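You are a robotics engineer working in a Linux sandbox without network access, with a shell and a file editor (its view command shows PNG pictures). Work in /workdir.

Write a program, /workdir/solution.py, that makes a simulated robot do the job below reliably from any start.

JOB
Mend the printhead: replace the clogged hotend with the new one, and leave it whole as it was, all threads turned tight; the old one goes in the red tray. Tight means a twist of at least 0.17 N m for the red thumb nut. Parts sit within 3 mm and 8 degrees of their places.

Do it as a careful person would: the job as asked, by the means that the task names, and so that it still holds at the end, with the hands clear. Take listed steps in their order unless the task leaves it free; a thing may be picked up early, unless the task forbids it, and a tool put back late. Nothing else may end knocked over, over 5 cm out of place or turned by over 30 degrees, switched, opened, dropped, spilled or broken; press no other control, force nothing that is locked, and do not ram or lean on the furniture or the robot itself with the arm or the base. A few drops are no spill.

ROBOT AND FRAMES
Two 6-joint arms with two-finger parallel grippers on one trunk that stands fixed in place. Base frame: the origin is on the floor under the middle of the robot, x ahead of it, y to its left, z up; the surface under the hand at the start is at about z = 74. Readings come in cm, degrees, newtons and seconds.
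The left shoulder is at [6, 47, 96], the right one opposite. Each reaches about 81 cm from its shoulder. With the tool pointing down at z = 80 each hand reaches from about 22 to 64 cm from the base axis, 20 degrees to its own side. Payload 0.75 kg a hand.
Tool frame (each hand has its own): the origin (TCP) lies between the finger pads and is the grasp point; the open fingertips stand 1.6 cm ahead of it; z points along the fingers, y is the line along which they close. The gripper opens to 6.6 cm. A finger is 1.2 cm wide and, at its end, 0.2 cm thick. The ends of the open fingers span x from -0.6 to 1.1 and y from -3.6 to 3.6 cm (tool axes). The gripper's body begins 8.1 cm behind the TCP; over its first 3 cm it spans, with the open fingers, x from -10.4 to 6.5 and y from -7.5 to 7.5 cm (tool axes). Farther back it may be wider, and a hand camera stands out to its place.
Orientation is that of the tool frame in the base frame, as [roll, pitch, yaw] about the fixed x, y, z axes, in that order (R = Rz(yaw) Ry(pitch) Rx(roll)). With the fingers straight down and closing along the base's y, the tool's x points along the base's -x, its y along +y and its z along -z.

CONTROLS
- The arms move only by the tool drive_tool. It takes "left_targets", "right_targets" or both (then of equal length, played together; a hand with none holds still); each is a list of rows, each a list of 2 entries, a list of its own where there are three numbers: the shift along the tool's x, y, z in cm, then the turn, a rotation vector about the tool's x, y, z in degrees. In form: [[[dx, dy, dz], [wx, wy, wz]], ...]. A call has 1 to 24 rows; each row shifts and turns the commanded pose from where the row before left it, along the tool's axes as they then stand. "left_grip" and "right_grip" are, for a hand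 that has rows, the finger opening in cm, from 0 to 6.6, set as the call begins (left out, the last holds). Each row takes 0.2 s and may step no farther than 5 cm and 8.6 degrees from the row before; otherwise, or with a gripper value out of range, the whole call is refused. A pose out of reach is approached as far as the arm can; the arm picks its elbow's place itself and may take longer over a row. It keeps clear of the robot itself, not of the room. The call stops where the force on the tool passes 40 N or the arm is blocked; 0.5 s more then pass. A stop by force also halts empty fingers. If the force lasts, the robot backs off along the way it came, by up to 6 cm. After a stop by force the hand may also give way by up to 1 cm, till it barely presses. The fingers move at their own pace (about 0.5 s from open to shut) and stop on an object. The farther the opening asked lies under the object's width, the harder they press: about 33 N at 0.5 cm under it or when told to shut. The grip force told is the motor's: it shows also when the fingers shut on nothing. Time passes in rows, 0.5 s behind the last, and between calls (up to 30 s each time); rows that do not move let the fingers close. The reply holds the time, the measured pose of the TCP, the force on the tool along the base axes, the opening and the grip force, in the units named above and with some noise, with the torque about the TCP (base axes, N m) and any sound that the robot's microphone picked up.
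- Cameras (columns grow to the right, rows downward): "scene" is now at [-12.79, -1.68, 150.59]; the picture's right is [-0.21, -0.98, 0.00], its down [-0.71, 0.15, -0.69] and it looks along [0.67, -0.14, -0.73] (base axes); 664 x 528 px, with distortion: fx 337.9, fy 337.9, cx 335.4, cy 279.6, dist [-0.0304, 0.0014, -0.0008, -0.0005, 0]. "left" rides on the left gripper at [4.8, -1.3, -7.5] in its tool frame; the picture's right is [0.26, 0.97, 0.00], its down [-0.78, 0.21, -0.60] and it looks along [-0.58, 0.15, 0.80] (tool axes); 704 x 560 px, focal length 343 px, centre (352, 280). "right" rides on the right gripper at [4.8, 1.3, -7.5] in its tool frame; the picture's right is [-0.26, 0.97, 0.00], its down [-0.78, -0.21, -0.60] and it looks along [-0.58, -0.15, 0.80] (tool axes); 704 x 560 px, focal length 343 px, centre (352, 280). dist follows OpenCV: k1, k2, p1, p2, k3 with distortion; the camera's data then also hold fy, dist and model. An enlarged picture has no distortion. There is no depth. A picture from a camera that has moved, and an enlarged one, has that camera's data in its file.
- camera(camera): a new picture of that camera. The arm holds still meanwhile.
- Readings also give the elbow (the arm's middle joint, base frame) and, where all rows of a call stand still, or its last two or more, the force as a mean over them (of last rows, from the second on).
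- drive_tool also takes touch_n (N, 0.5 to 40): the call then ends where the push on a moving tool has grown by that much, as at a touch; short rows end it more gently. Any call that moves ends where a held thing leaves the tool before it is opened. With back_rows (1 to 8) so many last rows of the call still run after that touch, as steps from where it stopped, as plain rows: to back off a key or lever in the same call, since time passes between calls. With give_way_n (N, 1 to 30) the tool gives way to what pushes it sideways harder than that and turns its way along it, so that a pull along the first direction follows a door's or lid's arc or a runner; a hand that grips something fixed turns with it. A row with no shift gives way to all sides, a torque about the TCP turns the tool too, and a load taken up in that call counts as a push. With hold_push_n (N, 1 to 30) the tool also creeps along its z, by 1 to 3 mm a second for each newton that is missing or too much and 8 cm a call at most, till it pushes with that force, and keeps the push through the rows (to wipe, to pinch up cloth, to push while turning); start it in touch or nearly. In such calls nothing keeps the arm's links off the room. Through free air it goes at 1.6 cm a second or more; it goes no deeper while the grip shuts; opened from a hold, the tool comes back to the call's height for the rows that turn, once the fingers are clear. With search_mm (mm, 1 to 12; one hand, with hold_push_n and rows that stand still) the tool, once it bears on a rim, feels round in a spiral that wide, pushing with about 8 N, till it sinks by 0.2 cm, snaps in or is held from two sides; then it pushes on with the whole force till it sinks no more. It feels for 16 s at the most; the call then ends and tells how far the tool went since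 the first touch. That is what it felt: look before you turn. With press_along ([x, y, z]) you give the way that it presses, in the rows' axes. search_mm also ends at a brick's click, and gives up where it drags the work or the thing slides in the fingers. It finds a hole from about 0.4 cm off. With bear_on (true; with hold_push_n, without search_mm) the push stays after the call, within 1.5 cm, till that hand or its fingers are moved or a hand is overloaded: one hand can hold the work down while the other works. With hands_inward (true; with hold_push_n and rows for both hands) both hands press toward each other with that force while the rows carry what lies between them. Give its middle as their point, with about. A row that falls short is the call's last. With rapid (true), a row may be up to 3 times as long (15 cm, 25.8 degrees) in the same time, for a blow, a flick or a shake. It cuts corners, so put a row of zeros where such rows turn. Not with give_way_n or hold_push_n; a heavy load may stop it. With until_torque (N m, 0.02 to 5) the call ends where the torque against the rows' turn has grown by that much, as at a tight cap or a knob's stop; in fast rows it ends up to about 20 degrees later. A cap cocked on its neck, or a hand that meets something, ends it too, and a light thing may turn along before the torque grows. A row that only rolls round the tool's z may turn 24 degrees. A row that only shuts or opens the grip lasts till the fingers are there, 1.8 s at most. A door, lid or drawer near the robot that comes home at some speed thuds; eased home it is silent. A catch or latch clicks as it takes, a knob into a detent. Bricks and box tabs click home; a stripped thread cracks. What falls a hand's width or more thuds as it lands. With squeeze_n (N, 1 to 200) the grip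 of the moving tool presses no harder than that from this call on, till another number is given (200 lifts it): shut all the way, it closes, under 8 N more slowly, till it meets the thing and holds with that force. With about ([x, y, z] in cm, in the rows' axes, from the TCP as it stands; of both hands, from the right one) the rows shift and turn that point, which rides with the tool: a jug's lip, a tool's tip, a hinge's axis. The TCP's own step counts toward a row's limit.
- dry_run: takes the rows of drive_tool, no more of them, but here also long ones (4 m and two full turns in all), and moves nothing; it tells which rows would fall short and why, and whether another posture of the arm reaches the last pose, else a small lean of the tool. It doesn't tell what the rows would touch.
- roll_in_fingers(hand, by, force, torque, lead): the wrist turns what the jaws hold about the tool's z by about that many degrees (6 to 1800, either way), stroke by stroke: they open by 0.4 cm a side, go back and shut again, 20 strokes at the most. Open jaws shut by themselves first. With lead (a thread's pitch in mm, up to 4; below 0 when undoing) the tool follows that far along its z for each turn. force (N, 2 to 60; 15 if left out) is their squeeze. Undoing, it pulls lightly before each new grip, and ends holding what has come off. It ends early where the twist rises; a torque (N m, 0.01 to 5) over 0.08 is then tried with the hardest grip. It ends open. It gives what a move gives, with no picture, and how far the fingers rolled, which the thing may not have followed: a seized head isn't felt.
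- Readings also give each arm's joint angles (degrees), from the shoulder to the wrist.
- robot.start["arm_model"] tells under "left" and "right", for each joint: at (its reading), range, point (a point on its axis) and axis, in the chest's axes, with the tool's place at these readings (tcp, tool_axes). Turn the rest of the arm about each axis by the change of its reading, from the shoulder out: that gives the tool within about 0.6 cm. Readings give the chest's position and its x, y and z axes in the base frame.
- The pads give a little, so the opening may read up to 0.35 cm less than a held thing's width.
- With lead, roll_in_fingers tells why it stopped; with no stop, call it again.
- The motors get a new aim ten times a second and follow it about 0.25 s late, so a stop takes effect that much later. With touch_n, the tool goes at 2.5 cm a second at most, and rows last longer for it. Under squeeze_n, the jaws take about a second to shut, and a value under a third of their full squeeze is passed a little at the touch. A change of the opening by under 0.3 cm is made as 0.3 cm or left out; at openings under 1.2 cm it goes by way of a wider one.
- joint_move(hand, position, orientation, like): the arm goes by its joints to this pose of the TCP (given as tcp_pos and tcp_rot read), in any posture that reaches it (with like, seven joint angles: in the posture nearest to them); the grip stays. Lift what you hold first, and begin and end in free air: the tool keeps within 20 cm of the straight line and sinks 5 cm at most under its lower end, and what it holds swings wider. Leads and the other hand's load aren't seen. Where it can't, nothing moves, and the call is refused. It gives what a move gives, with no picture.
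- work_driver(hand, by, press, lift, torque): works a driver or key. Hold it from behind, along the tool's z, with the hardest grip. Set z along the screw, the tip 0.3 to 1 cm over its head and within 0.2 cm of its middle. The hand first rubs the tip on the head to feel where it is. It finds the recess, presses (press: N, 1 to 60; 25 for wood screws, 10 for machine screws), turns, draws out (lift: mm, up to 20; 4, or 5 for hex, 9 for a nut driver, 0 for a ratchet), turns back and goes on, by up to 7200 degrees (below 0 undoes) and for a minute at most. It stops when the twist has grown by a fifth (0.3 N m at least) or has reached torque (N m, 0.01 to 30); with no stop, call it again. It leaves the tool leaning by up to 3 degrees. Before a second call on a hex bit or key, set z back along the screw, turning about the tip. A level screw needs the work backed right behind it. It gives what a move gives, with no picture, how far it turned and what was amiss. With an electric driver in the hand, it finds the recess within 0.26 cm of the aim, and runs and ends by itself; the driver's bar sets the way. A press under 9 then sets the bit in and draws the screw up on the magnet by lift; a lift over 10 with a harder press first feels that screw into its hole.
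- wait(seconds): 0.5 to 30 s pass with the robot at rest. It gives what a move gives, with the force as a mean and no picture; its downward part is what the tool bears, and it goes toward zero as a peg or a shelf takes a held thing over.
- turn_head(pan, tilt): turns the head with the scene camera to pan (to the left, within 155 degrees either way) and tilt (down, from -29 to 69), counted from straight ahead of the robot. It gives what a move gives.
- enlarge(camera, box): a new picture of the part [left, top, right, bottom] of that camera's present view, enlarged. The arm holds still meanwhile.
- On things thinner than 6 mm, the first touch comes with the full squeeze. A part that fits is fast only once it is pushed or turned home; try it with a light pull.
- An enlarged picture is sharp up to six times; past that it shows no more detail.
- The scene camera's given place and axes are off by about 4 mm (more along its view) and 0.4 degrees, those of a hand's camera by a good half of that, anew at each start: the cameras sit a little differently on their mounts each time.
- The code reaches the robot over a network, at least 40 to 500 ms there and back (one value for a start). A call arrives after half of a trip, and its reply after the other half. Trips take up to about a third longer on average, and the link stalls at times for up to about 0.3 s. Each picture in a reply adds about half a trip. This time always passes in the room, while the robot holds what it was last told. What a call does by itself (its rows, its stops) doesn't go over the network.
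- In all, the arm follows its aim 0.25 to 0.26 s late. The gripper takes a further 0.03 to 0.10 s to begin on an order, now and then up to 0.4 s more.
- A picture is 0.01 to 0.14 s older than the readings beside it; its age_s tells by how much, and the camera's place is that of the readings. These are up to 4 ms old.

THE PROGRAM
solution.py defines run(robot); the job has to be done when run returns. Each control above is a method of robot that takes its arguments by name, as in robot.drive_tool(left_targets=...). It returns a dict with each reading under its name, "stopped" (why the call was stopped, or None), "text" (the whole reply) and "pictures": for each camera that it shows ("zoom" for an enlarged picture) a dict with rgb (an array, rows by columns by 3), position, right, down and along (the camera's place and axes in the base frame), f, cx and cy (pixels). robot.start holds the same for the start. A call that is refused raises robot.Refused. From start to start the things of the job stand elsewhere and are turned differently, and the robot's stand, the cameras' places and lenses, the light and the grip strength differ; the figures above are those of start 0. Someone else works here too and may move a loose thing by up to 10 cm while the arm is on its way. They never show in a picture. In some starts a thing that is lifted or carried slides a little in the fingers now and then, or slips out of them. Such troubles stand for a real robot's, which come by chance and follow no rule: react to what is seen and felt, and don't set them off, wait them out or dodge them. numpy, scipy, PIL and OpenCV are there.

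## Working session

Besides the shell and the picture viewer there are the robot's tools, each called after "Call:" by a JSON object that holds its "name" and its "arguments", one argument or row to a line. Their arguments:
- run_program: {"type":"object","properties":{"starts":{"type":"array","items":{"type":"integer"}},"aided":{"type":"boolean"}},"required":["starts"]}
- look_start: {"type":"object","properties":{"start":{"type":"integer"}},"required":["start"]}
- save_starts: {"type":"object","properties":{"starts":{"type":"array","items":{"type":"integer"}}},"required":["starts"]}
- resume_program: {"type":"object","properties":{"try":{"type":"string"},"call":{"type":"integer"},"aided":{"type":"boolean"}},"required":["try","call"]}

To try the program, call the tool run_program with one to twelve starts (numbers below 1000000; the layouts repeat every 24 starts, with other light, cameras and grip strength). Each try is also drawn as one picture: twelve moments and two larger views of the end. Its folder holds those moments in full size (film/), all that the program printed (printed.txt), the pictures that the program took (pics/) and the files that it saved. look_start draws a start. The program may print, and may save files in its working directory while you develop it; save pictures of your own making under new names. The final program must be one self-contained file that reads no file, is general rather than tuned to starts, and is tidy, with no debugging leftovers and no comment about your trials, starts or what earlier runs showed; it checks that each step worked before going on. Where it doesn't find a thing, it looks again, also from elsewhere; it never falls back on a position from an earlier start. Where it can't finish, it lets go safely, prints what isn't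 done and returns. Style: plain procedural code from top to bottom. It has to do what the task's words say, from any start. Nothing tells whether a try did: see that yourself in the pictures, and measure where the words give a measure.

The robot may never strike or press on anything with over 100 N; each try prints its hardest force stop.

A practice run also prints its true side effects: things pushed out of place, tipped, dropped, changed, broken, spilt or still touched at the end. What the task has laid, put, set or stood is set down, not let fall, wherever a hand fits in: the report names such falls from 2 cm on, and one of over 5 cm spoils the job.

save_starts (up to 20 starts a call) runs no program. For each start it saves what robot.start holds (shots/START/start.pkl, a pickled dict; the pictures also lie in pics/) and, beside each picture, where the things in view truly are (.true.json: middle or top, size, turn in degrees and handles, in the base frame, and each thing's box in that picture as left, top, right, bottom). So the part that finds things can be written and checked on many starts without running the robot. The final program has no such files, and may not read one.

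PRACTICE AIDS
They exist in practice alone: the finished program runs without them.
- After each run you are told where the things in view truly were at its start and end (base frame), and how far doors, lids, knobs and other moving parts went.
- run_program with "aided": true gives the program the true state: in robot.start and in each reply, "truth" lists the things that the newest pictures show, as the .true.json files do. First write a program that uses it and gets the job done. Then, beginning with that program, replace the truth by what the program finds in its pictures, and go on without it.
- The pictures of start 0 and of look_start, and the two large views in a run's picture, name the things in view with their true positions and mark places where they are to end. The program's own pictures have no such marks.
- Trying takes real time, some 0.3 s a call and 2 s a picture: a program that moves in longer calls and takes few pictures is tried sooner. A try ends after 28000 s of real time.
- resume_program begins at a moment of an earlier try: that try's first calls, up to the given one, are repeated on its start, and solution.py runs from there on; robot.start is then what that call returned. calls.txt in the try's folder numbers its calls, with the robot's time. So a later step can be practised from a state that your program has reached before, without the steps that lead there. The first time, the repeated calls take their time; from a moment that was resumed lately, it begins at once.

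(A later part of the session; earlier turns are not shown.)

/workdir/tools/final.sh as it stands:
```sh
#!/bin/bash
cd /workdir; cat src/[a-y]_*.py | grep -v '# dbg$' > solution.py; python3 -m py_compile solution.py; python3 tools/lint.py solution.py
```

```bash
cd /workdir && sleep 400; cat /tmp/m0.txt | cut -c1-260; ps aux | grep mock.py | head -3
```

```text
layout 0     drag left 3.00 lean 8.00 by [-9.  1.  0.] clear 2.80 1.75 4.73
    drag left 3.00 lean 8.00 by [ 9. -1.  0.] clear 1.75 1.75 0.21
The printhead is mended.
   sim 412 s, 223 calls, cpu 2.0 left over [0. 0.] cov:l0/0 old:l32/32 new:l0/0 cov:l0/0 fir:l0/0 sec:l0/0
layout 1 The printhead is mended.
   sim 389 s, 207 calls, cpu 1.6 left over [0. 0.] cov:l0/0 old:r8/8 new:l0/0 cov:l0/0 fir:l0/0 sec:l0/0
layout 2     drag left 3.00 lean 0.00 by [-4.  3.  0.] clear 5.25 3.50 2.66
    drag left 3.00 lean 0.00 by [ 4. -3.  0.] clear 3.50 3.50 0.16
The printhead is mended.
   sim 431 s, 242 calls, cpu 7.2 left over [-0.  0.] cov:l0/0 old:l0/0 old:r0/0 new:l0/0 cov:l0/0 fir:l0/0 sec:l0/0
layout 3 The printhead is mended.
   sim 407 s, 224 calls, cpu 6.4 left over [0. 0.] cov:l0/0 old:r18/1 old:r8/9 new:l0/0 cov:l0/0 fir:l0/0 sec:l0/0
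layout 4     drag right 3.00 lean 0.00 by [-3. -1.  0.] clear 3.25 3.25 1.71
    drag right 3.00 lean 0.00 by [3. 1. 0.] clear 4.74 3.25 0.13
The printhead is mended.
   sim 442 s, 232 calls, cpu 1.9 left over [0. 0.] cov:r0/0 old:r0/0 new:l9/9 cov:r0/0 fir:l0/0 sec:r0/0
layout 5     drag left 3.00 lean 0.00 by [-5.  1.  0.] clear 2.75 2.00 2.65
    drag left 3.00 lean 0.00 by [ 5. -1.  0.] clear 2.15 2.00 0.10
The printhead is mended.
   sim 441 s, 243 calls, cpu 5.8 left over [-0.  0.] cov:l0/0 old:l0/0 old:r8/8 new:l0/0 cov:l0/0 fir:l0/0 sec:l0/0
layout 6     drag left 3.00 lean 0.00 by [-1.  4.  0.] clear 6.44 2.70 2.13
    drag left 3.00 lean 0.00 by [ 1. -4.  0.] clear 2.70 2.70 0.07
The printhead is mended.
   sim 429 s, 243 calls, cpu 6.1 left over [-0.  0.] cov:l0/0 old:l0/0 old:r8/8 new:l0/0 cov:l0/0 fir:l0/0 sec:l0/0
layout 7 The printhead is mended.
   sim 373 s, 205 calls, cpu 1.5 left over [0. 0.] cov:l0/0 old:l12/12 new:l0/0 cov:l0/0 fir:l0/0 sec:l0/0
layout 8 The printhead is mended.
   sim 402 s, 209 calls, cpu 1.6 left over [0. 0.] cov:l0/0 old:r0/0 new:l0/0 cov:l0/0 fir:l0/0 sec:r0/0
layout 9     drag left 3.00 lean 0.00 by [-2.  1.  0.] clear 2.00 2.00 1.22
The printhead is mended.
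   sim 423 s, 234 calls, cpu 6.3 left over [ 0.17 -2.23] cov:l0/0 old:l8/8 old:r0/0 new:l0/0 cov:l0/0 fir:l0/0 sec:l0/0
layout 10     drag left 3.00 lean 0.00 by [-3.  3.  0.] clear 6.84 4.30 2.16
    drag left 3.00 lean 0.00 by [ 3. -3.  0.] clear 4.30 4.30 0.04
The printhead is mended.
   sim 439 s, 244 calls, cpu 6.3 left over [-0.  0.] cov:l0/0 old:l12/12 old:r0/0 new:l0/0 cov:l0/0 fir:l0/0 sec:l0/0
layout 11 The printhead is mended.
   sim 386 s, 207 calls, cpu 1.7 left over [0. 0.] cov:l0/0 old:r26/26 new:l0/0 cov:l0/0 fir:l0/0 sec:l0/0
layout 12 The printhead is mended.
   sim 408 s, 224 calls, cpu 5.3 left over [0. 0.] cov:l8/8 old:l12/12 old:r8/8 new:l0/0 cov:l8/8 fir:l0/0 sec:l0/0
layout 13 The printhead is mended.
   sim 406 s, 209 calls, cpu 1.6 left over [0. 0.] cov:l0/0 old:r0/0 new:l0/0 cov:l0/0 fir:l0/0 sec:r0/0
layout 14     drag right 3.00 lean 0.00 by [-2. -3.  0.] clear 5.80 5.25 1.85
    drag right 3.00 lean 0.00 by [2. 3. 0.] clear 5.25 5.25 0.04
The printhead is mended.
   sim 420 s, 226 calls, cpu 1.8 left over [-0.  0.] cov:l8/8 old:r0/0 new:l8/8 cov:l8/8 fir:r0/0 sec:r0/0
layout 15 The printhead is mended.
   sim 393 s, 207 calls, cpu 1.6 left over [0. 0.] cov:l0/0 old:r0/0 new:l0/0 cov:l0/0 fir:l0/0 sec:l0/0
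layout 16     drag left 3.00 lean 0.00 by [-2.  1.  0.] clear 3.25 2.25 1.12
The printhead is mended.
   sim 407 s, 218 calls, cpu 1.7 left over [-1.73 -1.42] cov:l0/0 old:r18/18 new:l0/0 cov:l0/0 fir:l0/0 sec:l0/0
layout 17     drag right 3.00 lean 0.00 by [-2.  0.  0.] clear 5.09 5.09 1.11
The printhead is mended.
   sim 419 s, 220 calls, cpu 1.7 left over [-0.58 -1.91] cov:r0/0 old:r0/0 new:l0/0 cov:r0/0 fir:l0/0 sec:r0/0
layout 18     drag left 3.00 lean 0.00 by [-3.  3.  0.] clear 2.05 2.05 2.14
    drag left 3.00 lean 0.00 by [ 3. -3.  0.] clear 4.25 2.05 0.02
The printhead is mended.
   sim 413 s, 226 calls, cpu 1.8 left over [0. 0.] cov:l0/0 old:l24/24 new:l0/0 cov:l0/0 fir:l0/0 sec:l0/0
layout 19     drag left 3.00 lean 0.00 by [-2.  2.  0.] clear 4.55 2.10 1.46
    drag left 3.00 lean 0.00 by [ 2.01 -1.99  0.  ] clear 2.10 2.10 0.05
The printhead is mended.
   sim 437 s, 244 calls, cpu 6.5 left over [0. 0.] cov:l0/0 old:l0/0 old:r0/0 new:l0/0 cov:l0/0 fir:l0/0 sec:l0/0
layout 20 The printhead is mended.
   sim 414 s, 224 calls, cpu 7.3 left over [0. 0.] cov:l0/0 old:l8/8 old:r0/0 new:l0/0 cov:l0/0 fir:l0/0 sec:l0/0
layout 21     drag left 3.47 lean 8.00 by [-6.  3.  0.] clear 4.30 1.50 3.57
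    drag left 3.47 lean 8.00 by [ 6. -3.  0.] clear 1.50 1.50 0.21
The printhead is mended.
   sim 443 s, 246 calls, cpu 6.4 left over [-0. -0.] cov:l8/8 old:l8/8 old:r0/0 new:l0/0 cov:l8/8 fir:l0/0 sec:l0/0
layout 22     drag right 3.00 lean 0.00 by [-4. -3.  0.] clear 1.80 1.80 2.66
    drag right 3.00 lean 0.00 by [4. 3. 0.] clear 4.10 1.80 0.16
The printhead is mended.
   sim 417 s, 226 calls, cpu 1.7 left over [ 0. -0.] cov:r0/0 old:r0/0 new:l18/18 cov:r0/0 fir:r0/0 sec:r0/0
layout 23 The printhead is mended.
   sim 399 s, 208 calls, cpu 1.6 left over [0. 0.] cov:l0/0 old:r0/0 new:l0/0 cov:l0/0 fir:l0/0 sec:r0/0
agent     3477  0.0  0.0   4320  2612 ?        S    22:18   0:00 grep mock.py
```

```bash
cd /workdir && tools/final.sh; wc solution.py; cat src/c_vision.py src/d_arm.py src/e_move.py | grep -v '# dbg$'
```

```text
unused top []
1800 lines
 1799 10663 83917 solution.py

# ---------------------------------------------------------------- pictures

HUES = {"red": (3, 13, 0.22), "yellow": (45, 12, 0.28), "blue": (221, 22, 0.22), "purple": (272, 24, 0.12)}
PAINTS = list(HUES) + ["plain", "dot", "hole", "finger", "base", "unsure"]
NOTHING = len(PAINTS)


def camera_pose(pic):
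    T = np.eye(4)
    T[:3, :3] = Rotation.from_matrix(np.array([pic["right"], pic["down"], pic["along"]]).T).as_matrix()
    T[:3, 3] = pic["position"]
    return T


def project(pic, points):
    """Pixels of points that are given in the camera's frame."""
    return points[..., :2] / np.maximum(points[..., 2:], 0.1) * pic["f"] + [pic["cx"], pic["cy"]]


def rays(pic, pixels):
    flat = (np.asarray(pixels, float) - [pic["cx"], pic["cy"]]) / pic["f"]
    return np.concatenate([flat, np.ones_like(flat[..., :1])], axis=-1)


def prepare(pic):
    """Add to a picture its smoothed, white-balanced colours and, for each paint, how much every pixel looks like it."""
    if "dist" in pic:
        K = np.array([[pic["f"], 0, pic["cx"]], [0, pic["f"], pic["cy"]], [0, 0, 1]])
        pic = dict(pic, rgb=cv2.undistort(pic["rgb"], K, np.array(pic["dist"], float)))
    rgb = cv2.GaussianBlur(pic["rgb"].astype(np.float32) / 255, (0, 0), 0.8)
    few = rgb[::8, ::8].reshape(-1, 3)
    grey = few[(few.min(1) > 0.75 * few.max(1)) & (few.min(1) > 0.1) & (few.max(1) < 0.97)]
    rgb /= np.median(np.r_[grey / grey.mean(1, keepdims=True), np.ones((100, 3))], axis=0).astype(np.float32)
    hue = cv2.cvtColor(rgb, cv2.COLOR_RGB2HSV)[..., 0]
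    top = rgb.max(2)
    saturation = (top - rgb.min(2)) / (top + 0.06)
    maps = [np.clip((saturation - least) / 0.14, 0, 1) * np.clip(3 - 2 * np.abs(wrap(hue - middle)) / width, 0, 1)
            for middle, width, least in HUES.values()]
    return dict(pic, smooth=np.sqrt(rgb), paint=np.dstack(maps).astype(np.float32), pose=camera_pose(pic))


def sample(image, pixels):
    pixels = pixels.astype(np.float32)
    return cv2.remap(image, pixels[..., 0], pixels[..., 1], cv2.INTER_LINEAR, borderMode=cv2.BORDER_REPLICATE)


def in_picture(pic, pixels, margin=0):
    rows, columns = pic["rgb"].shape[:2]
    return (pixels >= margin).all(-1) & (pixels[..., 0] < columns - margin) & (pixels[..., 1] < rows - margin)


def cast(scene, directions):
    """Depth, paint and owner of what rays from the camera meet first; scene lists (model, pose in the camera)."""
    depth = np.full(len(directions), np.inf)
    paint = np.full(len(directions), NOTHING)
    owner = np.full(len(directions), -1)
    for number, (model, T) in enumerate(scene):
        origin, ways = inv(T)[:3, 3], directions @ T[:3, :3]
        units = ways / np.linalg.norm(ways, axis=1, keepdims=True)
        for part in model:
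            to_middle = part["middle"] - origin
            near = np.flatnonzero(to_middle @ to_middle - (units @ to_middle) ** 2 < part["radius"] ** 2)
            if not len(near):
                continue
            slope = ways[near] @ part["planes"][:, :3].T + 1e-12
            t = -(part["planes"][:, :3] @ origin + part["planes"][:, 3]) / slope
            enter, leave = np.where(slope < 0, t, 0).max(1), np.where(slope > 0, t, np.inf).min(1)
            hit = (enter < leave) & (enter < depth[near])
            depth[near[hit]], paint[near[hit]], owner[near[hit]] = enter[hit], PAINTS.index(part["paint"]), number
    return depth, paint, owner


def outline(pic, model, T, others=(), spacing=5.0, creases=False):
    """Visible edge points of a model: the points, their outward normals in the picture and the paints on both sides."""
    origin = np.r_[inv(T)[:3, 3], 1]
    points, ways, middles = [], [], []
    for part in model:
        e = part["edges"]
        front = np.c_[e[:, 6:10] @ origin > 0, e[:, 10:14] @ origin > 0]
        e = e[front.any(1) if creases and len(e) == 12 else front[:, 0] != front[:, 1]]
        ends = [project(pic, apply(T, e[:, k:k + 3])) for k in (0, 3)]
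        along = np.r_[0, np.cumsum(np.minimum(np.linalg.norm(ends[1] - ends[0], axis=1), 1500) + 1e-6)]
        at = np.arange(spacing / 2, along[-1], spacing)
        k = np.searchsorted(along, at) - 1
        way = e[k, 3:6] - e[k, :3]
        points.append(e[k, :3] + way * ((at - along[k]) / (along[k + 1] - along[k]))[:, None])
        ways.append(way / np.linalg.norm(way, axis=1, keepdims=True))
        middles.append(np.tile(part["points"].mean(0), (len(k), 1)))
    points, ways, middles = map(np.concatenate, (points, ways, middles))
    seen = apply(T, points)
    pixels = project(pic, seen)
    keep = in_picture(pic, pixels, 4) & (seen[:, 2] > 1)
    points, ways, middles, seen, pixels = points[keep], ways[keep], middles[keep], seen[keep], pixels[keep]
    normals = (project(pic, apply(T, points + 0.01 * ways)) - pixels)[:, ::-1] * [1, -1]
    normals /= np.linalg.norm(normals, axis=1, keepdims=True) + 1e-12
    normals *= np.sign(((pixels - project(pic, apply(T, middles))) * normals).sum(1, keepdims=True))
    scene = [(model, T)] + list(others)
    depth, paint, owner = (v.reshape(4, -1) for v in cast(
        scene, rays(pic, np.concatenate([pixels + normals * step for step in (-0.2, 0.2, -2, 2)]))))
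    keep = (depth[1] > seen[:, 2] - 0.03 - 3 * seen[:, 2] / pic["f"]) & (owner[0] == 0) & (paint[0] == paint[2])
    keep &= (paint[1] == paint[3]) & ~np.isin(paint[0], [PAINTS.index("unsure"), PAINTS.index("base")])
    keep &= (paint[1] != PAINTS.index("unsure")) | ((owner[1] > 0) & (depth[1] > seen[:, 2]))
    keep &= (paint[1] != PAINTS.index("finger")) | (owner[1] == 0)
    keep &= (paint[0] != paint[1]) | (creases & (paint[0] == PAINTS.index("plain")))
    return points[keep], normals[keep], paint[0, keep], paint[1, keep]


def find_edges(pic, pixels, normals, inner, outer, reach):
    """For each edge point, how far along its normal the picture has that edge, and how clear it is."""
    steps = np.arange(-reach - 3, reach + 4)
    across = pixels[:, None] + normals[:, None] * steps[:, None]
    colour, paint = sample(pic["smooth"], across), sample(pic["paint"], across)
    paint = np.concatenate([paint, np.zeros(paint.shape[:2] + (NOTHING + 1 - len(HUES),))], axis=2)
    index = np.arange(len(pixels))
    which = paint[index, :, inner] - paint[index, :, outer]
    change = np.linalg.norm(colour[:, 2:] - colour[:, :-2], axis=2)
    step = (which[:, :-6] + which[:, 1:-5] - which[:, 5:-1] - which[:, 6:]) / 2
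    brighter = (colour[:, 5:-1] - colour[:, 1:-5]).mean(2)
    dark = np.isin(inner, [PAINTS.index("hole"), PAINTS.index("finger")])[:, None]
    coloured = ((inner < len(HUES)) | (outer < len(HUES)))[:, None]
    light = (inner == PAINTS.index("dot"))[:, None]
    shiny = np.isin(inner, [PAINTS.index("blue"), PAINTS.index("plain")])
    mirrored = (shiny & (outer == PAINTS.index("red")))[:, None]
    fits = np.select([dark, coloured, light], [brighter / 0.08, step / 0.7, -brighter / 0.08], abs(brighter) / 0.08)
    fits = np.where(mirrored, np.maximum(fits, abs(brighter) / 0.08), fits)
    middle = change[:, 2:-2]
    peak = (middle >= change[:, 1:-3]) & (middle >= change[:, 3:-1]) & in_picture(pic, across[:, 3:-3], 2)
    clear = np.clip(fits, 0, 1) * middle / (middle + 0.04) * peak
    best = np.argmax(clear * (1 - 0.5 * (steps[3:-3] / (reach + 1)) ** 2), axis=1)
    before, at, after = (change[index, best + k] for k in (1, 2, 3))
    fraction = np.clip((before - after) / (2 * np.minimum(before - 2 * at + after, -1e-6)), -0.5, 0.5)
    return best - reach + fraction, clear[index, best]


def fit(pic, model, T, spread, others=(), reach=0.5, creases=False, within=0.035, axes=np.eye(3)):
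    """Move a model (pose T in the camera's frame) onto its edges in a picture.

    spread tells how far each of its six coordinates may change (along axes, if they are not its own), reach how
    far to search and within how exact the model is.  Returns the pose, the share of the expected edge points that
    were found, and what they tell of each coordinate.
    """
    prior, scale = T, pic["f"] / max(T[2, 3], 4)
    axes = np.kron(np.eye(2), axes)
    stiffness = axes.T @ np.diag(1 / np.square(spread)) @ axes
    least = max(4.0, 2 * (within - 0.02) * scale)
    window = float(np.clip(reach * scale, least, 70))
    for _ in range(14):
        points, normals, inner, outer = outline(pic, model, T, others, 4 + window / 8, creases)
        if len(points) < 12:
            return T, 0.0, np.zeros((6, 6))
        pixels = project(pic, apply(T, points))
        offset, clear = find_edges(pic, pixels, normals, inner, outer, int(window))
        found = pixels + normals * offset[:, None]
        slopes = np.stack([((project(pic, apply(nudge(T, step), points)) - pixels) * normals).sum(1) * 1000
                           for step in np.eye(6) / 1000], axis=1)
        width = max(window / 3, 1.0)
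        for _ in range(4):
            miss = ((found - project(pic, apply(T, points))) * normals).sum(1)
            weight = clear * (clear > 0.12) / (1 + (miss / width) ** 2) ** 2 / (2 * width) ** 2
            T = nudge(T, np.linalg.solve(slopes.T @ (slopes * weight[:, None]) + stiffness,
                                         slopes.T @ (weight * miss) - stiffness @ gap_between(prior, T)))
        miss = ((found - project(pic, apply(T, points))) * normals).sum(1)
        good = (clear > 0.12) & (abs(miss) < max(1.5, within * scale))
        moved = np.abs(project(pic, apply(T, points)) - pixels).max()
        if window <= least and moved < 0.4:
            break
        window = max(least, min(window, max(window * 0.55, moved)))
    return T, float(good.mean()), slopes[good].T @ slopes[good] / 4


# ---------------------------------------------------------------- the arms' geometry

SIDE = {"left": 1, "right": -1}
SHOULDER = {hand: np.array([6.0, 47.0 * side, 96.0]) for hand, side in SIDE.items()}
ELBOW_OFFSET, UPPER_ARM, FOREARM, HAND = 5.955, 30.0, 30.0, 19.97
TRUNK_FRONT, TRUNK_TOP = 20.0, 84.5
MOUNT = {"left": shift(4.83, -1.255, -7.5) @ turn(-31.17, -23.98, 72.45),
         "right": shift(4.83, 1.255, -7.5) @ turn(-25.70, -33.36, 100.81)}


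def forward(hand, q):
    s = -SIDE[hand]
    return (shift(*SHOULDER[hand]) @ turn(z=s * q[0]) @ turn(y=q[1]) @ shift(ELBOW_OFFSET, 0, UPPER_ARM) @ turn(y=q[2])
            @ shift(z=FOREARM) @ turn(z=s * q[3]) @ turn(y=q[4]) @ turn(z=s * q[5]) @ shift(z=HAND))


def joints_for(hand, T):
    """The six joint angles for a tool pose, or a stack of them, with the arm stretched where it is out of reach."""
    s = -SIDE[hand]
    wrist = T[..., :3, 3] - HAND * T[..., :3, 2] - SHOULDER[hand]
    upper, skew = np.hypot(ELBOW_OFFSET, UPPER_ARM), np.degrees(np.arctan2(ELBOW_OFFSET, UPPER_ARM))
    bend = np.arccos(np.clip(((wrist ** 2).sum(-1) - upper ** 2 - FOREARM ** 2) / (2 * upper * FOREARM), -1, 1))
    shoulder = np.degrees(np.arctan2(np.hypot(wrist[..., 0], wrist[..., 1]), wrist[..., 2])
                          - np.arctan2(FOREARM * np.sin(bend), upper + FOREARM * np.cos(bend))) - skew
    waist, elbow = heading(wrist), np.degrees(bend) + skew
    forearm = Rotation.from_euler("ZY", np.stack([waist, shoulder + elbow], -1), degrees=True)
    roll, pitch, spin = (forearm.inv() * Rotation.from_matrix(T[..., :3, :3])).as_euler("ZYZ", degrees=True).T
    return np.stack([s * waist, shoulder, elbow, s * roll, pitch, s * spin], -1)


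# ---------------------------------------------------------------- moving

PLAY = np.array([0.06, 0.75, 0.2, 0.1, 0.15, 0.2])
LEAST_STEP = np.array([0.03, 0.08, 0.08, 0.08, 0.08, 0.2])
HEAD_DOUBT = np.square([1.5, 1.5, 6])
world = {}
things = {}


def begin(robot):
    """The guess holds both arms' joint offsets and then the printhead's x, y and yaw; the doubt is its covariance."""
    world.update(robot=robot, guess=np.zeros(15), dragged=np.eye(4), blocked=[], head_camera_error=np.eye(4),
                 doubt=np.diag(np.r_[np.square([1.5, 1.5, 1.5, 3, 3, 3] * 2), HEAD_DOUBT]))
    for hand in SIDE:
        world[hand] = {"mount": MOUNT[hand], "lens": robot.start["pictures"][hand], "width": 0.0,
                       "aim": joints_for(hand, tool_reading(robot.start, hand)),
                       "sag": np.zeros(6), "play": PLAY.copy(),
                       "spread": np.array([np.diag([1.0, (0.05 + 0.4 * play) ** 2]) for play in PLAY])}
    take_readings(robot.start)
    for name in KINDS:
        things[name] = {"on": "printhead", "pose": HOMES.get(name, np.eye(4)), "lost": False, "rough": False}
    for name in ("tray", "new hotend"):
        things[name]["on"] = "table"
    for name in ("printhead", "tray", "new hotend"):
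        things[name].update(pose=np.eye(4), lost=True)


def tool_reading(reply, hand):
    T = shift(*reply[hand + "_tcp_pos"])
    by_joints = forward(hand, np.delete(reply[hand + "_joint angles"], 2))
    told = Rotation.from_euler("xyz", reply[hand + "_tcp_rot"], degrees=True).as_matrix()
    T[:3, :3] = Rotation.from_matrix([told, by_joints[:3, :3]]).mean().as_matrix()
    return T


def take_readings(reply):
    for hand in SIDE:
        world[hand].update(read=joints_for(hand, tool_reading(reply, hand)), gap=reply[hand + "_finger_gap"],
                           twist=reply[hand + "_torque"][2])
    return reply


def offsets(hand, guess=None):
    guess = world["guess"] if guess is None else guess
    return guess[:6] if hand == "left" else guess[6:12]


def tool(hand):
    """Where the tool truly is."""
    return forward(hand, world[hand]["read"] + offsets(hand))


def head_pose(guess=None):
    x, y, yaw = (world["guess"] if guess is None else guess)[12:]
    return shift(x, y, TABLE_Z) @ turn(z=yaw)


def frame_of(holder):
    return np.eye(4) if holder == "table" else head_pose() if holder == "printhead" else tool(holder)


def place_of(name):
    return frame_of(things[name]["on"]) @ things[name]["pose"]


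def level(T):
    """The pose that a hotend at pose T would have if it were not rolled about its axis."""
    return T @ turn(y=np.degrees(np.arctan2(T[2, 0], T[2, 2])))


def note(name, T, on):
    """Remember where a part is, and whether the table, the printhead or a hand carries it."""
    if on not in SIDE and name in NUTS:
        lying = turn(z=heading(T[:3, 2]) + 90) @ turn(x=tilt(T))
        T = moved_to(turn() if tilt(T) < 10 else turn(x=180) if tilt(T) > 170 else lying, T[:3, 3])
    if on not in SIDE and KINDS[name] is HOTEND and T[2, 2] < 0:
        T = T @ turn(y=180)
    if name == "tray":
        T = shift(*T[:2, 3], TABLE_Z) @ turn(z=heading(T[:3, 0]))
    things[name].update(on=on, pose=inv(frame_of(on)) @ T, lost=False)


def held_by(hand):
    return next((name for name in things if things[name]["on"] == hand), None)


def lose(name):
    if name != "printhead":
        note(name, place_of(name), "table")
    things[name]["lost"] = True


def send(hand, aims, wait=False, **options):
    """Drive the motors' aim through a list of joint angles, if asked to after the fingers have moved."""
    arm = world[hand]
    steps = [arm["aim"]] * (1 + wait)
    for q in aims:
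        step = gap_between(forward(hand, steps[-1]), forward(hand, q))
        pieces = 1 if (q[:5] == steps[-1][:5]).all() else int(max(norm(step[:3]) / 4.6, norm(step[3:]) / 8.2)) + 1
        steps += list(np.linspace(steps[-1], q, pieces + 1)[1:])
    rows = [gap_between(forward(hand, p), forward(hand, q)).reshape(2, 3).tolist() for p, q in zip(steps, steps[1:])]
    if "grip" in options:
        options[hand + "_grip"] = float(options.pop("grip"))
    for first in range(0, len(rows), 24):
        reply = take_readings(world["robot"].drive_tool(**{hand + "_targets": rows[first:first + 24]}, **options))
        stopped = reply["stopped"] or ("out of reach" if "out of reach" in reply["text"] else None)
        if stopped:
            arm["aim"] = arm["read"] - (0 if "measured" in reply["text"] else arm["sag"])
            arm["spread"][:, 0, 0] += 0.3
            break
        arm["aim"] = steps[min(first + 24, len(rows))]
    name = held_by(hand)
    if name and arm["gap"] < max(arm["width"] - 0.7, 0.25):
        lose(name)
        raise Mishap(f"the {name} slipped out of the fingers")
    if stopped and "until_torque" not in options:
        world["blocked"].append(tool(hand))
        raise Mishap(f"the {hand} arm was stopped: {stopped}")


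def ease_off(hand):
    send(hand, [world[hand]["read"] - world[hand]["sag"]])


def line(hand, target, speed):
    """Joint angles (as they read) along the straight way to a pose."""
    start = tool(hand)
    q0, q1 = world[hand]["read"] + offsets(hand), joints_for(hand, target)
    n = int(np.ceil(max(norm(target[:3, 3] - start[:3, 3]) / speed, np.abs(q1 - q0).max() / 7.0, 1e-3)))
    while True:
        poses = [start] + [moved_to(forward(hand, q0 + (q1 - q0) * t), start[:3, 3] * (1 - t) + target[:3, 3] * t)
                           for t in np.arange(1, n + 1) / n]
        if max(norm(gap_between(A, B)[3:]) for A, B in zip(poses, poses[1:])) < 7.5:
            return joints_for(hand, np.array(poses[1:])) - offsets(hand)
        n += 1


def learn_from_miss(arm, way, miss, distance):
    """Kalman update of each moved joint's sag and play from how far it missed its goal."""
    arm["spread"][:, 0, 0] += np.square((0.1 + 0.05 * distance) * (0.15 + 0.5 * PLAY))
    arm["spread"][:, 1, 1] += np.square(0.03 * PLAY)
    for j in np.flatnonzero(way):
        slope, spread = np.array([1, -way[j]]), arm["spread"][j]
        gain = spread @ slope / (slope @ spread @ slope + (0.03 + 0.15 * PLAY[j]) ** 2)
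        arm["sag"][j] = np.clip(arm["sag"][j] + gain[0] * miss[j], -3, 3)
        arm["play"][j] = np.clip(arm["play"][j] + gain[1] * miss[j], 0, 0.3 + 2 * PLAY[j])
        spread -= np.outer(gain, slope @ spread)


def move(hand, target, speed=3.0, free=True, **options):
    """Go straight to a pose, leading each joint by its play.  A move through free air must get there."""
    arm = world[hand]
    before, distance = arm["read"].copy(), norm(gap_between(tool(hand), target) * [1, 1, 1, 0.2, 0.2, 0.1])
    path = line(hand, target, speed)
    aims, aim, last, way = [], arm["aim"], before, np.zeros(6)
    for q in path:
        go = np.abs(q - last) > LEAST_STEP
        way = np.where(go, np.sign(q - last), way)
        lead = way * arm["play"] - arm["sag"]
        if not aims and len(path) > 1:
            aims.append(np.where(go, before + lead, aim))
        aim, last = np.where(way != 0, q + lead, aim), np.where(go, q, last)
        aims.append(aim)
    send(hand, aims, **options)
    if free and norm((target - tool(hand))[:3, 3]) > 1.3 + 0.12 * distance:
        world["blocked"].append(tool(hand))
        ease_off(hand)
        arm["aim"] = arm["read"] - arm["sag"]
        raise Mishap(f"the {hand} hand met something")
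    if free:
        learn_from_miss(arm, way, arm["read"] - path[-1], distance)


def off_by(hand, target):
    """How far the tool is from a pose: a miss along the fingers and a turn count for less than one across them."""
    step = gap_between(tool(hand), target)
    return max(norm(step[:2]), abs(step[2]) * 0.4, norm(step[3:]) * 0.07)


def settle(hand, target, within=0.07, tries=7, **options):
    """Move until the tool rests at a pose."""
    for n in range(tries):
        if off_by(hand, target) < within * (1 + n / tries):
            break
        move(hand, target, **options)


def grip(hand, opening, **options):
    send(hand, [], wait=True, grip=opening, **options)


def spin_to(hand, angle, **options):
    """Roll the tool round its own axis till the wrist reads that angle."""
    aim, by = world[hand]["aim"], angle - world[hand]["read"][5]
    n = int(abs(by) / 23.5) + 1
    send(hand, [aim + np.eye(6)[5] * by * k / n for k in range(1, n + 1)], "grip" in options, **options)


def with_spin(hand, T, angle):
    return forward(hand, np.r_[joints_for(hand, T)[:5], angle + offsets(hand)[5]])


def leaned_in(hand, T, pivot=None):
    """A pose, leaned toward the shoulder as far as is needed to reach it."""
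    pivot = T[:3, 3] if pivot is None else pivot
    way = pivot - SHOULDER[hand]
    for angle in range(0, 46, 2):
        leaned = shift(*pivot) @ turn(*np.array([way[1], -way[0]]) * angle / norm(way[:2])) @ shift(*-pivot) @ T
        if (joints_for(hand, leaned) - offsets(hand))[2] > 33:
            break
    return leaned


def standing(*but):
    """The things whose place is known and that no hand holds."""
    return [name for name in things if not things[name]["lost"] and things[name]["on"] not in SIDE and name not in but
            and not (things[name]["on"] == "printhead" and things["printhead"]["lost"])]


def body_of(name):
    return apply(place_of(name), points_of(KINDS[name]["model"]))


def in_tray(points):
    return (np.abs(apply(inv(place_of("tray")), points)) < [6.7, 5.2, 3.4]).all()


def travel(hand, target):
    """Go to a pose up, across and down, high enough to clear what stands on the way; empty fingers open wide."""
    start, fingers = tool(hand), {} if held_by(hand) else {"grip": 6.6}
    while fingers and (apply(target, gripper_points(6.6))[:, [0, 2]] < [TRUNK_FRONT, TRUNK_TOP]).all(1).any():
        target = shift(0.5, 0, 0.5) @ target
    if norm((target - start)[:2, 3]) > 1 or norm(gap_between(start, target)[3:]) > 10:
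        way = np.linspace(start[:2, 3], target[:2, 3], 30)
        tops = [body[:, 2].max() for body in map(body_of, standing())
                if np.linalg.norm(body[::3, None, :2] - way, axis=2).min() < 7.5]
        hanging = max(2.0, start[2, 3] - body_of(held_by(hand))[:, 2].min()) if held_by(hand) else 2.0
        clear = max(tops + [TABLE_Z + 3.5]) + hanging + 1.5
        if start[2, 3] < clear - 0.5:
            move(hand, leaned_in(hand, moved_to(start, [*start[:2, 3], clear])), speed=2)
        if target[2, 3] < clear - 0.5:
            move(hand, leaned_in(hand, moved_to(target, [*target[:2, 3], clear])), **fingers)
    move(hand, leaned_in(hand, target), **fingers)


def park(hand):
    """Bring a hand out of the other's way and out of the head camera's view."""
    target = shift(28, 42 * SIDE[hand], 102) @ STRAIGHT_DOWN
    if norm((target - tool(hand))[:3, 3]) > 6:
        if tool(hand)[2, 3] < TABLE_Z + 14:
            move(hand, leaned_in(hand, moved_to(tool(hand), [*tool(hand)[:2, 3], TABLE_Z + 15])), speed=2)
        move(hand, target, speed=4.5)


def use(hand):
    park("left" if hand == "right" else "right")
```

```bash
cd /workdir && cat src/f_look.py | grep -v '# dbg$'
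```

```text
# ---------------------------------------------------------------- looking

CELL = 0.25
GRID = np.stack(np.meshgrid(np.arange(14, 70, CELL), np.arange(-42, 56, CELL), [TABLE_Z], indexing="ij"), -1)[:, :, 0]


def eye(hand):
    return tool(hand) @ world[hand]["mount"]


def enlarged(camera, whole, points):
    """An enlarged picture round some points, which are given in the camera's frame."""
    size = np.array(whole["rgb"].shape[1::-1], float)
    pixels = np.clip(project(whole, points), 0, size)
    half = size / 2 * np.clip((np.ptp(pixels, axis=0) / size).max(), 1 / 5, 1)
    middle = np.clip((pixels.min(0) + pixels.max(0)) / 2, half, size - half)
    corners = [int(round(v)) for v in np.r_[middle - half, middle + half]]
    return prepare(world["robot"].enlarge(camera=camera, box=corners)["pictures"]["zoom"])


def look(hand, points, margin):
    """A picture by a hand's camera of some points and a margin round them."""
    points = np.concatenate([points + step for step in corners_of(*[(-margin, margin)] * 2, [0])])
    pic = enlarged(hand, world[hand]["lens"], apply(inv(eye(hand)), points))
    world[hand]["read"] = joints_for(hand, pic["pose"] @ inv(MOUNT[hand]))
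    pic.update(hand=hand)
    return pic


def overview(pan, tilt_down):
    """A picture of the table by the head camera, with the arms out of the way."""
    for hand in SIDE:
        park(hand)
    world["robot"].turn_head(pan=pan, tilt=tilt_down)
    whole = world["robot"].camera(camera="scene")["pictures"]["scene"]
    pic = enlarged("scene", whole, apply(inv(camera_pose(whole)), corners_of((20, 68), (-38, 55), [TABLE_Z])))
    pic.update(hand=None, pose=world["head_camera_error"] @ pic["pose"])
    return pic


def seen_from(pic):
    return eye(pic["hand"]) if pic["hand"] else pic["pose"]


def on_printhead():
    return [name for name in things if things[name]["on"] == "printhead" and name != "printhead"]


def model_of(name):
    """A thing's model; the printhead's includes the parts that sit on it."""
    mounted = on_printhead() if name == "printhead" else []
    return KINDS[name]["model"] + [solid(apply(things[other]["pose"], part["points"]), part["paint"])
                                   for other in mounted for part in KINDS[other]["model"]]


def all_but(pic, name):
    """The models and poses in the camera of all else that a picture may show."""
    hand = pic["hand"]
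    names = standing(name, *(on_printhead() if name == "printhead" else []))
    names += [held_by(hand)] if hand and held_by(hand) not in (None, name) else []
    scene = [(KINDS[other]["model"], inv(seen_from(pic)) @ place_of(other)) for other in names]
    return scene + ([(finger_model(world[hand]["gap"]), inv(world[hand]["mount"]))] if hand else [])


def calibrate_mount(hand):
    """Find where the camera truly sits from the fingertips in its picture."""
    pic = look(hand, apply(tool(hand), corners_of((-1.5, 2), (-4.5, 4.5), (-1, 2.5))), 0)
    T, share, _ = fit(pic, finger_model(world[hand]["gap"]), inv(MOUNT[hand]), [0.25] * 6, reach=0.7)
    if share > 0.7:
        world[hand]["mount"] = inv(T)
    return share > 0.7


def head_in_camera(hand, guess):
    return inv(forward(hand, world[hand]["read"] + offsets(hand, guess)) @ world[hand]["mount"]) @ head_pose(guess)


def doubt_head():
    """Forget how well the printhead's place was known."""
    world["doubt"][12:] = world["doubt"][:, 12:] = 0
    world["doubt"][12:, 12:] = np.diag(HEAD_DOUBT)


def learn_from_head(hand, T, information):
    """Kalman update of the joints' offsets and the printhead's place from its pose T in a hand's camera."""
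    noise = inv(information + np.eye(6) * 1e-3) + np.diag(np.square([0.005] * 3 + [0.04] * 3))
    drift = np.diag(np.square([0.03, 0.05, 0.05, 0.08, 0.08, 0.08] * 2 + [0.03, 0.03, 0.1]))
    new = guess = world["guess"]
    for n in range(3):
        expected = head_in_camera(hand, new)
        slopes = np.stack([gap_between(expected, head_in_camera(hand, new + step)) * 100
                           for step in np.eye(15) / 100], axis=1)
        miss = gap_between(expected, T) + slopes @ (new - guess)
        if n == 0 and miss @ inv(slopes @ (world["doubt"] + drift) @ slopes.T + noise) @ miss > 60:
            doubt_head()
        doubt = world["doubt"] + drift
        gain = doubt @ slopes.T @ inv(slopes @ doubt @ slopes.T + noise)
        new = guess + gain @ miss
    world.update(guess=new, doubt=(np.eye(15) - gain @ slopes) @ doubt)


def fit_thing(pic, name, T, reach):
    """Fit a thing from a pose T in the camera.

    The printhead is finally fitted without its loose parts.  A nut's lobes are not modelled and its tilt
    shows poorly, so it keeps its tilt unless that has clearly changed.
    """
    kind, others = KINDS[name], all_but(pic, name)
    if kind is HEAD:
        T = fit(pic, model_of(name), T, [2, 2, 2, 6, 6, 6], others, reach)[0]
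        mounted = [(KINDS[other]["model"], T @ things[other]["pose"]) for other in on_printhead()]
        return fit(pic, HEAD["model"], T, [2, 2, 2, 6, 6, 6], others + mounted, 0.15)
    if kind is NUT:
        free = fit(pic, NUT["model"], T, [0.5, 0.5, 0.5, 5, 5, 1], others, reach, within=NUT["within"])
        if norm(gap_between(T, free[0])[3:]) > 6:
            return free
        T = moved_to(T, free[0][:3, 3])
        return fit(pic, NUT["model"], T, [0.5, 0.5, 0.5, 0.05, 0.05, 0.05], others, 0.1, within=NUT["within"])
    return fit(pic, kind["model"], T, [0.5, 0.5, 0.5, 6, 12, 6], others, reach, kind is HOTEND, kind["within"])


def with_depth_of(T, known, within):
    """A shiny part's distance is measured poorly: keep the known one if the part has not moved across the view."""
    sight = T[:3, 3] / norm(T[:3, 3])
    slid = sight * (known[:3, 3] @ sight)
    return moved_to(T, slid) if norm(slid - known[:3, 3]) < within and norm(slid - T[:3, 3]) < 0.6 else T


def above_table(pic, name, T):
    """A pose that lies too deep in the table is slid back along the line of sight."""
    sight = T[:3, 3] - seen_from(pic)[:3, 3]
    sunk = TABLE_Z - 0.4 - apply(T, points_of(KINDS[name]["model"]))[:, 2].min()
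    return shift(*sight / sight[2] * max(sunk, 0)) @ T


def fit_roll(pic, name, T):
    """Only the heater block's edges tell how a hotend is rolled, so all rolls are tried; the known one is favoured."""
    others = all_but(pic, name)
    fits = [fit(pic, HOTEND["model"], T @ turn(y=roll), [0.3, 0.3, 0.3, 3, 4, 3], others, 0.12, True, HOTEND["within"])
            for roll in range(-90, 90, 10)]
    return max(fits, key=lambda f: f[1] - 0.0003 * norm(gap_between(T, f[0])[3:]))


def slipped(pic, name):
    """The likeliest poses in the camera of a held part that has slid or swung between the fingers."""
    kind, pinch, fingers = KINDS[name], tool(pic["hand"]) @ shift(z=1.15), all_but(pic, name)[-1:]
    tried = [pinch @ shift(x, 0, z) @ turn(y=swing) @ inv(pinch) @ place_of(name)
             for swing in range(-105, 106, 15) for x in np.linspace(-1.2, 1.2, 5) for z in np.linspace(-0.5, 1.5, 5)]
    paints = unexplained(pic, kind["model"], fingers)
    overlaps = [overlap_of(pic, paints, kind["model"], T, kind["size"], fingers) for T in tried]
    return [inv(seen_from(pic)) @ tried[k] for k in np.argsort(overlaps)[-10:]]


def measure(pic, name, place=None):
    """Refine a thing's place (the known one, if none is given) from a hand's picture; tells whether it was there."""
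    expected = inv(seen_from(pic)) @ (place_of(name) if place is None else place)
    starts = [(expected, reach, 0.8) for reach in (0.15, 0.5, 1.5)]
    if KINDS[name] is HOTEND and things[name]["on"] == "table":
        starts += [(expected @ shift(x=0.35 * way) @ turn(y=18 * way), 0.15, 0.8) for way in (1, -1)]
    if KINDS[name] is HOTEND:
        starts += [(expected @ shift(y=along), 0.25, 0.68) for along in (0.4, -0.4, 0.8, -0.8)]

    def merit(result):
        return result[1] - min(0.12, 0.08 * norm(gap_between(expected, result[0]) * [1, 1, 1, 0.06, 0.03, 0.06]))

    T, share, information = expected, 0.0, None
    for start, reach, enough in starts:
        if merit((T, share)) < enough - 0.03:
            T, share, information = max((T, share, information), fit_thing(pic, name, start, reach), key=merit)
    if things[name]["on"] in SIDE and merit((T, share)) < 0.6:
        for start in slipped(pic, name):
            T, share, information = max((T, share, information), fit_thing(pic, name, start, 0.5), key=merit)
    if name == "new hotend" and 0.3 < share < 0.88:
        rolled = fit_roll(pic, name, T)
        if rolled[1] > (share + 0.02 if things[name]["on"] == "table" else max(share + 0.1, 0.75)):
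            T, share, information = rolled
    if KINDS[name] is HOTEND and things[name]["on"] == "printhead":
        T = with_depth_of(T, inv(seen_from(pic)) @ head_pose() @ HOMES[name], 0.15)
    elif KINDS[name] is HOTEND and things[name]["on"] in SIDE:
        T = with_depth_of(T, expected, 0.05)
    if share < 0.5:
        return False
    if name == "printhead":
        learn_from_head(pic["hand"], T, information)
    else:
        note(name, above_table(pic, name, seen_from(pic) @ T), things[name]["on"])
    return True


def resting(name, R, x, y, height=TABLE_Z):
    """The pose of a thing that lies at x, y on a level surface, turned by R."""
    return shift(x, y, height - apply(R, points_of(KINDS[name]["model"]))[:, 2].min()) @ R


def pixel_grid(low, high, counts):
    return np.stack(np.meshgrid(*map(np.linspace, low, high, counts)), -1)


def unexplained(pic, model, scene):
    """Where a picture has a model's paints, leaving out those of the things in a scene."""
    size = np.array(pic["rgb"].shape[1::-1])
    pixels = pixel_grid((0, 0), size - 1, size // 4)
    paint = cast(scene, rays(pic, pixels.reshape(-1, 2)))[1].reshape(pixels.shape[:2])
    known = np.dstack([paint == k for k in range(len(HUES))]).astype(np.uint8)
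    slack = int(0.8 * pic["f"] / (seen_from(pic)[2, 3] - TABLE_Z) / 4) + 1
    wanted = np.isin(list(HUES), [part["paint"] for part in model])
    return pic["paint"] * wanted * (1 - cv2.resize(cv2.dilate(known, np.ones((3, 3)), iterations=slack), size.tolist()))


def patches_of(pic, paint, size):
    """The places on the table with most of a paint within a thing's size."""
    points = GRID + [0, 0, 1.8]
    seen = apply(inv(seen_from(pic)), points)
    pixels = project(pic, seen)
    flat = sample(paint, pixels) * in_picture(pic, pixels) * (seen[..., 2] > 1)
    dense = cv2.GaussianBlur(flat, (0, 0), size / 2 / CELL)
    window = 2 * int(size / CELL) + 1
    peaks = (dense == cv2.dilate(dense, np.ones((window, window)))) & (dense > 0.08)
    return points[peaks][np.argsort(-dense[peaks])][:6]


def paints_round(pic, paints, model, T, size, others):
    """A coarse grid of pixels round a model at pose T, the paints seen there and those that the model would show."""
    T = inv(seen_from(pic)) @ T
    centre, half = project(pic, T[:3, 3]), 2.4 * size * pic["f"] / max(T[2, 3], 1)
    pixels = pixel_grid(centre - half, centre + half, (60, 60))
    _, paint, owner = (v.reshape(60, 60, 1) for v in cast([(model, T)] + others, rays(pic, pixels.reshape(-1, 2))))
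    drawn = (paint == np.arange(len(HUES))) & (owner == 0)
    return pixels, sample(paints, pixels) * in_picture(pic, pixels)[..., None], np.float32(drawn)


def slide_onto(pic, paints, model, T, size):
    """Slide a model over the table, from pose T, to where it covers most of the paints round it."""
    camera, rim = seen_from(pic), 12
    for _ in range(2):
        pixels, seen, drawn = paints_round(pic, paints, model, T, size, [])
        scores = cv2.matchTemplate(cv2.GaussianBlur(seen, (0, 0), 1), drawn[rim:-rim, rim:-rim], cv2.TM_CCORR)
        column, row = cv2.minMaxLoc(scores)[3]
        there, here = rays(pic, pixels[30, 30] + [pixels[row, column] - pixels[rim, rim], (0, 0)]) @ camera[:3, :3].T
        T = shift(*(there / there[2] - here / here[2]) * (TABLE_Z + 1.8 - camera[2, 3])) @ T
    return T


def overlap_of(pic, paints, model, T, size, others):
    """How well a model at pose T matches the paints round it, from 0 to 1."""
    pixels, seen, drawn = (v[12:-12, 12:-12] for v in paints_round(pic, paints, model, T, size, others))
    drawn = drawn * in_picture(pic, pixels)[..., None]
    return np.minimum(drawn, seen).sum() / (np.maximum(drawn, seen).sum() + 1)


def likeliest(pic, name, paints, spots, rests, height, count):
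    """The poses that best cover the paints, of a thing lying at some spots in some ways and turned any way round."""
    model, size, fingers = model_of(name), KINDS[name]["size"], all_but(pic, name)[-1:] if pic["hand"] else []
    tried = [slide_onto(pic, paints, model, resting(name, turn(z=yaw) @ rest, *spot[:2], height), size)
             for spot in spots for rest in rests
             for yaw in range(0, 360, 360 if name in NUTS and abs(rest[2, 2]) > 0.99 else 20)]
    overlaps = np.array([overlap_of(pic, paints, model, T, size, fingers) for T in tried])
    return [tried[k] for k in np.argsort(-overlaps)[:count] if overlaps[k] > 0.3]


def rated(pic, name, paints, guess):
    """Fit a thing from a guess at its pose; returns how well it then matches (0 if too poorly) and the pose."""
    kind, model, others, camera = KINDS[name], model_of(name), all_but(pic, name), seen_from(pic)
    spread = [1, 1, 1, 5, 5, 12] if pic["hand"] else [1, 1, 0.4, 3, 3, 12]
    T = inv(camera) @ guess
    T, share, _ = fit(pic, model, T, spread, others, 0.8, kind is HOTEND, kind["within"], guess[:3, :3])
    overlap = overlap_of(pic, paints, model, camera @ T, kind["size"], others)
    likely = overlap > 0.45 and share > (0.45 if pic["hand"] or kind["size"] > 5 else 0.25)
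    return overlap * share * (likely or (pic["hand"] is not None and overlap > 0.3 and share > 0.65)), camera @ T


def locate(pic, name, near):
    """The pose at which a picture shows a thing, lying on the table or else fallen onto something; or None."""
    kind, paints = KINDS[name], unexplained(pic, model_of(name), all_but(pic, name))
    spots = [spot for spot in patches_of(pic, paints[..., PAINTS.index(kind["paint"])], kind["size"])
             if (near is None or norm(spot[:2] - near) < 25) and not (name == "new hotend" and in_tray(spot))]
    guesses = [head_pose() @ HOMES[name]] if name in HOMES and near is not None else []
    for rest in kind["rests"]:
        guesses += likeliest(pic, name, paints, spots, [rest], TABLE_Z, 3)
    found = [(0.0, None)] + [rated(pic, name, paints, guess) for guess in guesses]
    if pic["hand"] and "tumbles" in kind and max(score for score, _ in found) < 0.55:
        guesses = [guess @ turn(y=roll) for height in (1.2, 3.2)
                   for guess in likeliest(pic, name, paints, spots[:2], kind["tumbles"], TABLE_Z + height, 5)
                   for roll in range(0, 180, 30 if kind is HOTEND else 180)]
        found += [(0.9 * score, place) for score, place in (rated(pic, name, paints, guess) for guess in guesses)]
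    return max(found, key=lambda option: option[0])[1]


def search(pic, name, near=None):
    """Look for a lost thing in a picture; tells whether it was found."""
    place = locate(pic, name, near)
    if place is None:
        return False
    if name == "printhead":
        world["guess"][12:] = *place[:2, 3], heading(place[:3, 0])
        doubt_head()
        things[name]["lost"] = False
    else:
        over_head = (abs((inv(head_pose()) @ place)[:2, 3]) < [6.5, 5.8]).all()
        on_top = over_head and name in HOMES and not things["printhead"]["lost"]
        note(name, above_table(pic, name, place), "printhead" if on_top else "table")
    things[name]["rough"] = True
    return True


def view_from(hand, point, swing, distance=21):
    """Aim a hand's camera at a point, from its shoulder's side but swung round by some angle."""
    use(hand)
    R = turn(z=heading(point - SHOULDER[hand]) + swing) @ STRAIGHT_DOWN @ turn(y=10)
    travel(hand, leaned_in(hand, moved_to(R, point - apply(R @ MOUNT[hand], [0, 0, distance])), point))


def find(name):
    """Look for a thing whose place is not known: by the head camera, then from above by the hands' cameras."""
    last = place_of(name)[:2, 3] if norm(place_of(name)[:2, 3]) else None
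    if search(overview(5, 52), name, last):
        return
    spots = [(x, y) for x in (34, 48) for y in (30, 10, -15)]
    for x, y in spots if last is None else [last] + sorted(spots, key=lambda spot: norm(spot - last))[:3]:
        hand, point = "left" if y > 0 else "right", np.array([x, y, TABLE_Z + 2])
        for swing in (0, 80, -80):
            view_from(hand, point, swing, 27)
            if search(look(hand, point[None], 14), name):
                return
    if not search(overview(-10, 58), name):
        raise GiveUp(f"the {name} is nowhere to be seen")


def see(hand, *names):
    """Measure some things in one picture, searching round about for any that is not where it was."""
    bodies = [body_of(name)[8 if name == "printhead" else 0:] for name in names]
    pic = look(hand, np.concatenate(bodies), 4 if things[names[0]]["rough"] else 0.9)
    for name in names:
        if not things[name]["rough"] and measure(pic, name):
            continue
        if things[name]["on"] == hand:
            raise Mishap(f"the {name} is not seen in the fingers")
        last, allowed = place_of(name)[:3, 3], 15 if things[name]["rough"] else 3
        lose(name)
        if not search(pic, name, last[:2]):
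            pic = look(hand, last[None], 14)
            search(pic, name, last[:2])
        if things[name]["lost"] or not measure(pic, name) or norm(place_of(name)[:3, 3] - last) > allowed:
            raise Mishap(f"the {name} is not where it was")
        things[name]["rough"] = False


def nearest_hand(point):
    return min(SIDE, key=lambda hand: norm(point[:2] - SHOULDER[hand][:2]))


def make_sure_of(name):
    """Find a thing if it is lost, and look at it from close by if it has been seen only roughly."""
    if things[name]["lost"]:
        find(name)
    if things[name]["rough"]:
        point = place_of(name)[:3, 3]
        view_from(nearest_hand(point), point, 0, 19 if KINDS[name]["size"] < 5 else 26)
        see(nearest_hand(point), name)


def take_stock():
    """Look over the table for things that have been moved."""
    pic = overview(5, 52)
    for name in standing(*on_printhead()):
        if any(things[twin]["lost"] and KINDS[twin] is KINDS[name] for twin in things):
            continue
        last = place_of(name)[:2, 3]
        place = locate(pic, name, last)
        if place is not None and 2 < norm(place[:2, 3] - last) < 13:
            search(pic, name, last)


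def calibrate(hand):
    """Learn an arm's errors from three views of the printhead."""
    for swing in (0, 55, -55):
        view_from(hand, apply(head_pose(), [0, 0, 4]), swing)
        pic = look(hand, body_of("printhead"), 3)
        place = locate(pic, "printhead", None)
        if (place is not None and norm((place - head_pose())[:2, 3]) > 7) or not (
                measure(pic, "printhead", place) or measure(pic, "printhead")):
            lose("printhead")
            raise Mishap("the printhead is not where it was")
        things["printhead"]["rough"] = False


def map_table(pic):
    """Mark where something unknown stands on the table, how far smaller specks are, and where the table ends."""
    seen = apply(inv(pic["pose"]), GRID)
    shade = np.log(sample(pic["smooth"], project(pic, seen)) ** 2 + 0.03)
    edges = np.abs(cv2.GaussianBlur(shade, (0, 0), 0.8) - cv2.GaussianBlur(shade, (0, 0), 1.6)).max(2) > 0.016
    known = cast(all_but(pic, None), (seen / seen[..., 2:]).reshape(-1, 3))[2].reshape(edges.shape) >= 0
    edges &= cv2.dilate(known.astype(np.uint8), np.ones((3, 3)), iterations=int(1.5 / CELL)) == 0
    _, labels, stats, _ = cv2.connectedComponentsWithStats(cv2.dilate(edges.astype(np.uint8), np.ones((3, 3))))
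    clutter = edges & (stats[:, 2:4].max(1) * CELL > 4)[labels]
    across = cv2.dilate(edges.astype(np.uint8), np.ones((7, 3)))[:, np.abs(GRID[0, :, 1]) < 30].mean(1)
    edge = np.flatnonzero((across > 0.6) & (GRID[:, 0, 0] < head_pose()[0, 3])).max(initial=3) - 3
    clutter[:edge] = clutter[-1] = clutter[:, 0] = clutter[:, -1] = True
    world.update(clutter=clutter | ~in_picture(pic, project(pic, seen)), edge=GRID[edge, 0, 0],
                 to_speck=cv2.distanceTransform(1 - edges.astype(np.uint8), cv2.DIST_L2, 5) * CELL)


def cells_of(points):
    return np.round((points[..., :2] - GRID[0, 0, :2]) / CELL).astype(np.int32)


def room(*but):
    """For each cell of the table, how far it lies from the nearest thing or edge."""
    taken = world["clutter"].astype(np.uint8)
    for name in standing(*but):
        cv2.fillConvexPoly(taken, cv2.convexHull(cells_of(body_of(name))[:, ::-1].copy()), 1)
    return cv2.distanceTransform(1 - taken, cv2.DIST_L2, 5) * CELL


def look_up(cells, points):
    """What a map of the table holds at some points."""
    return cells[tuple(np.clip(cells_of(points), 0, np.array(cells.shape) - 1).T)]
```

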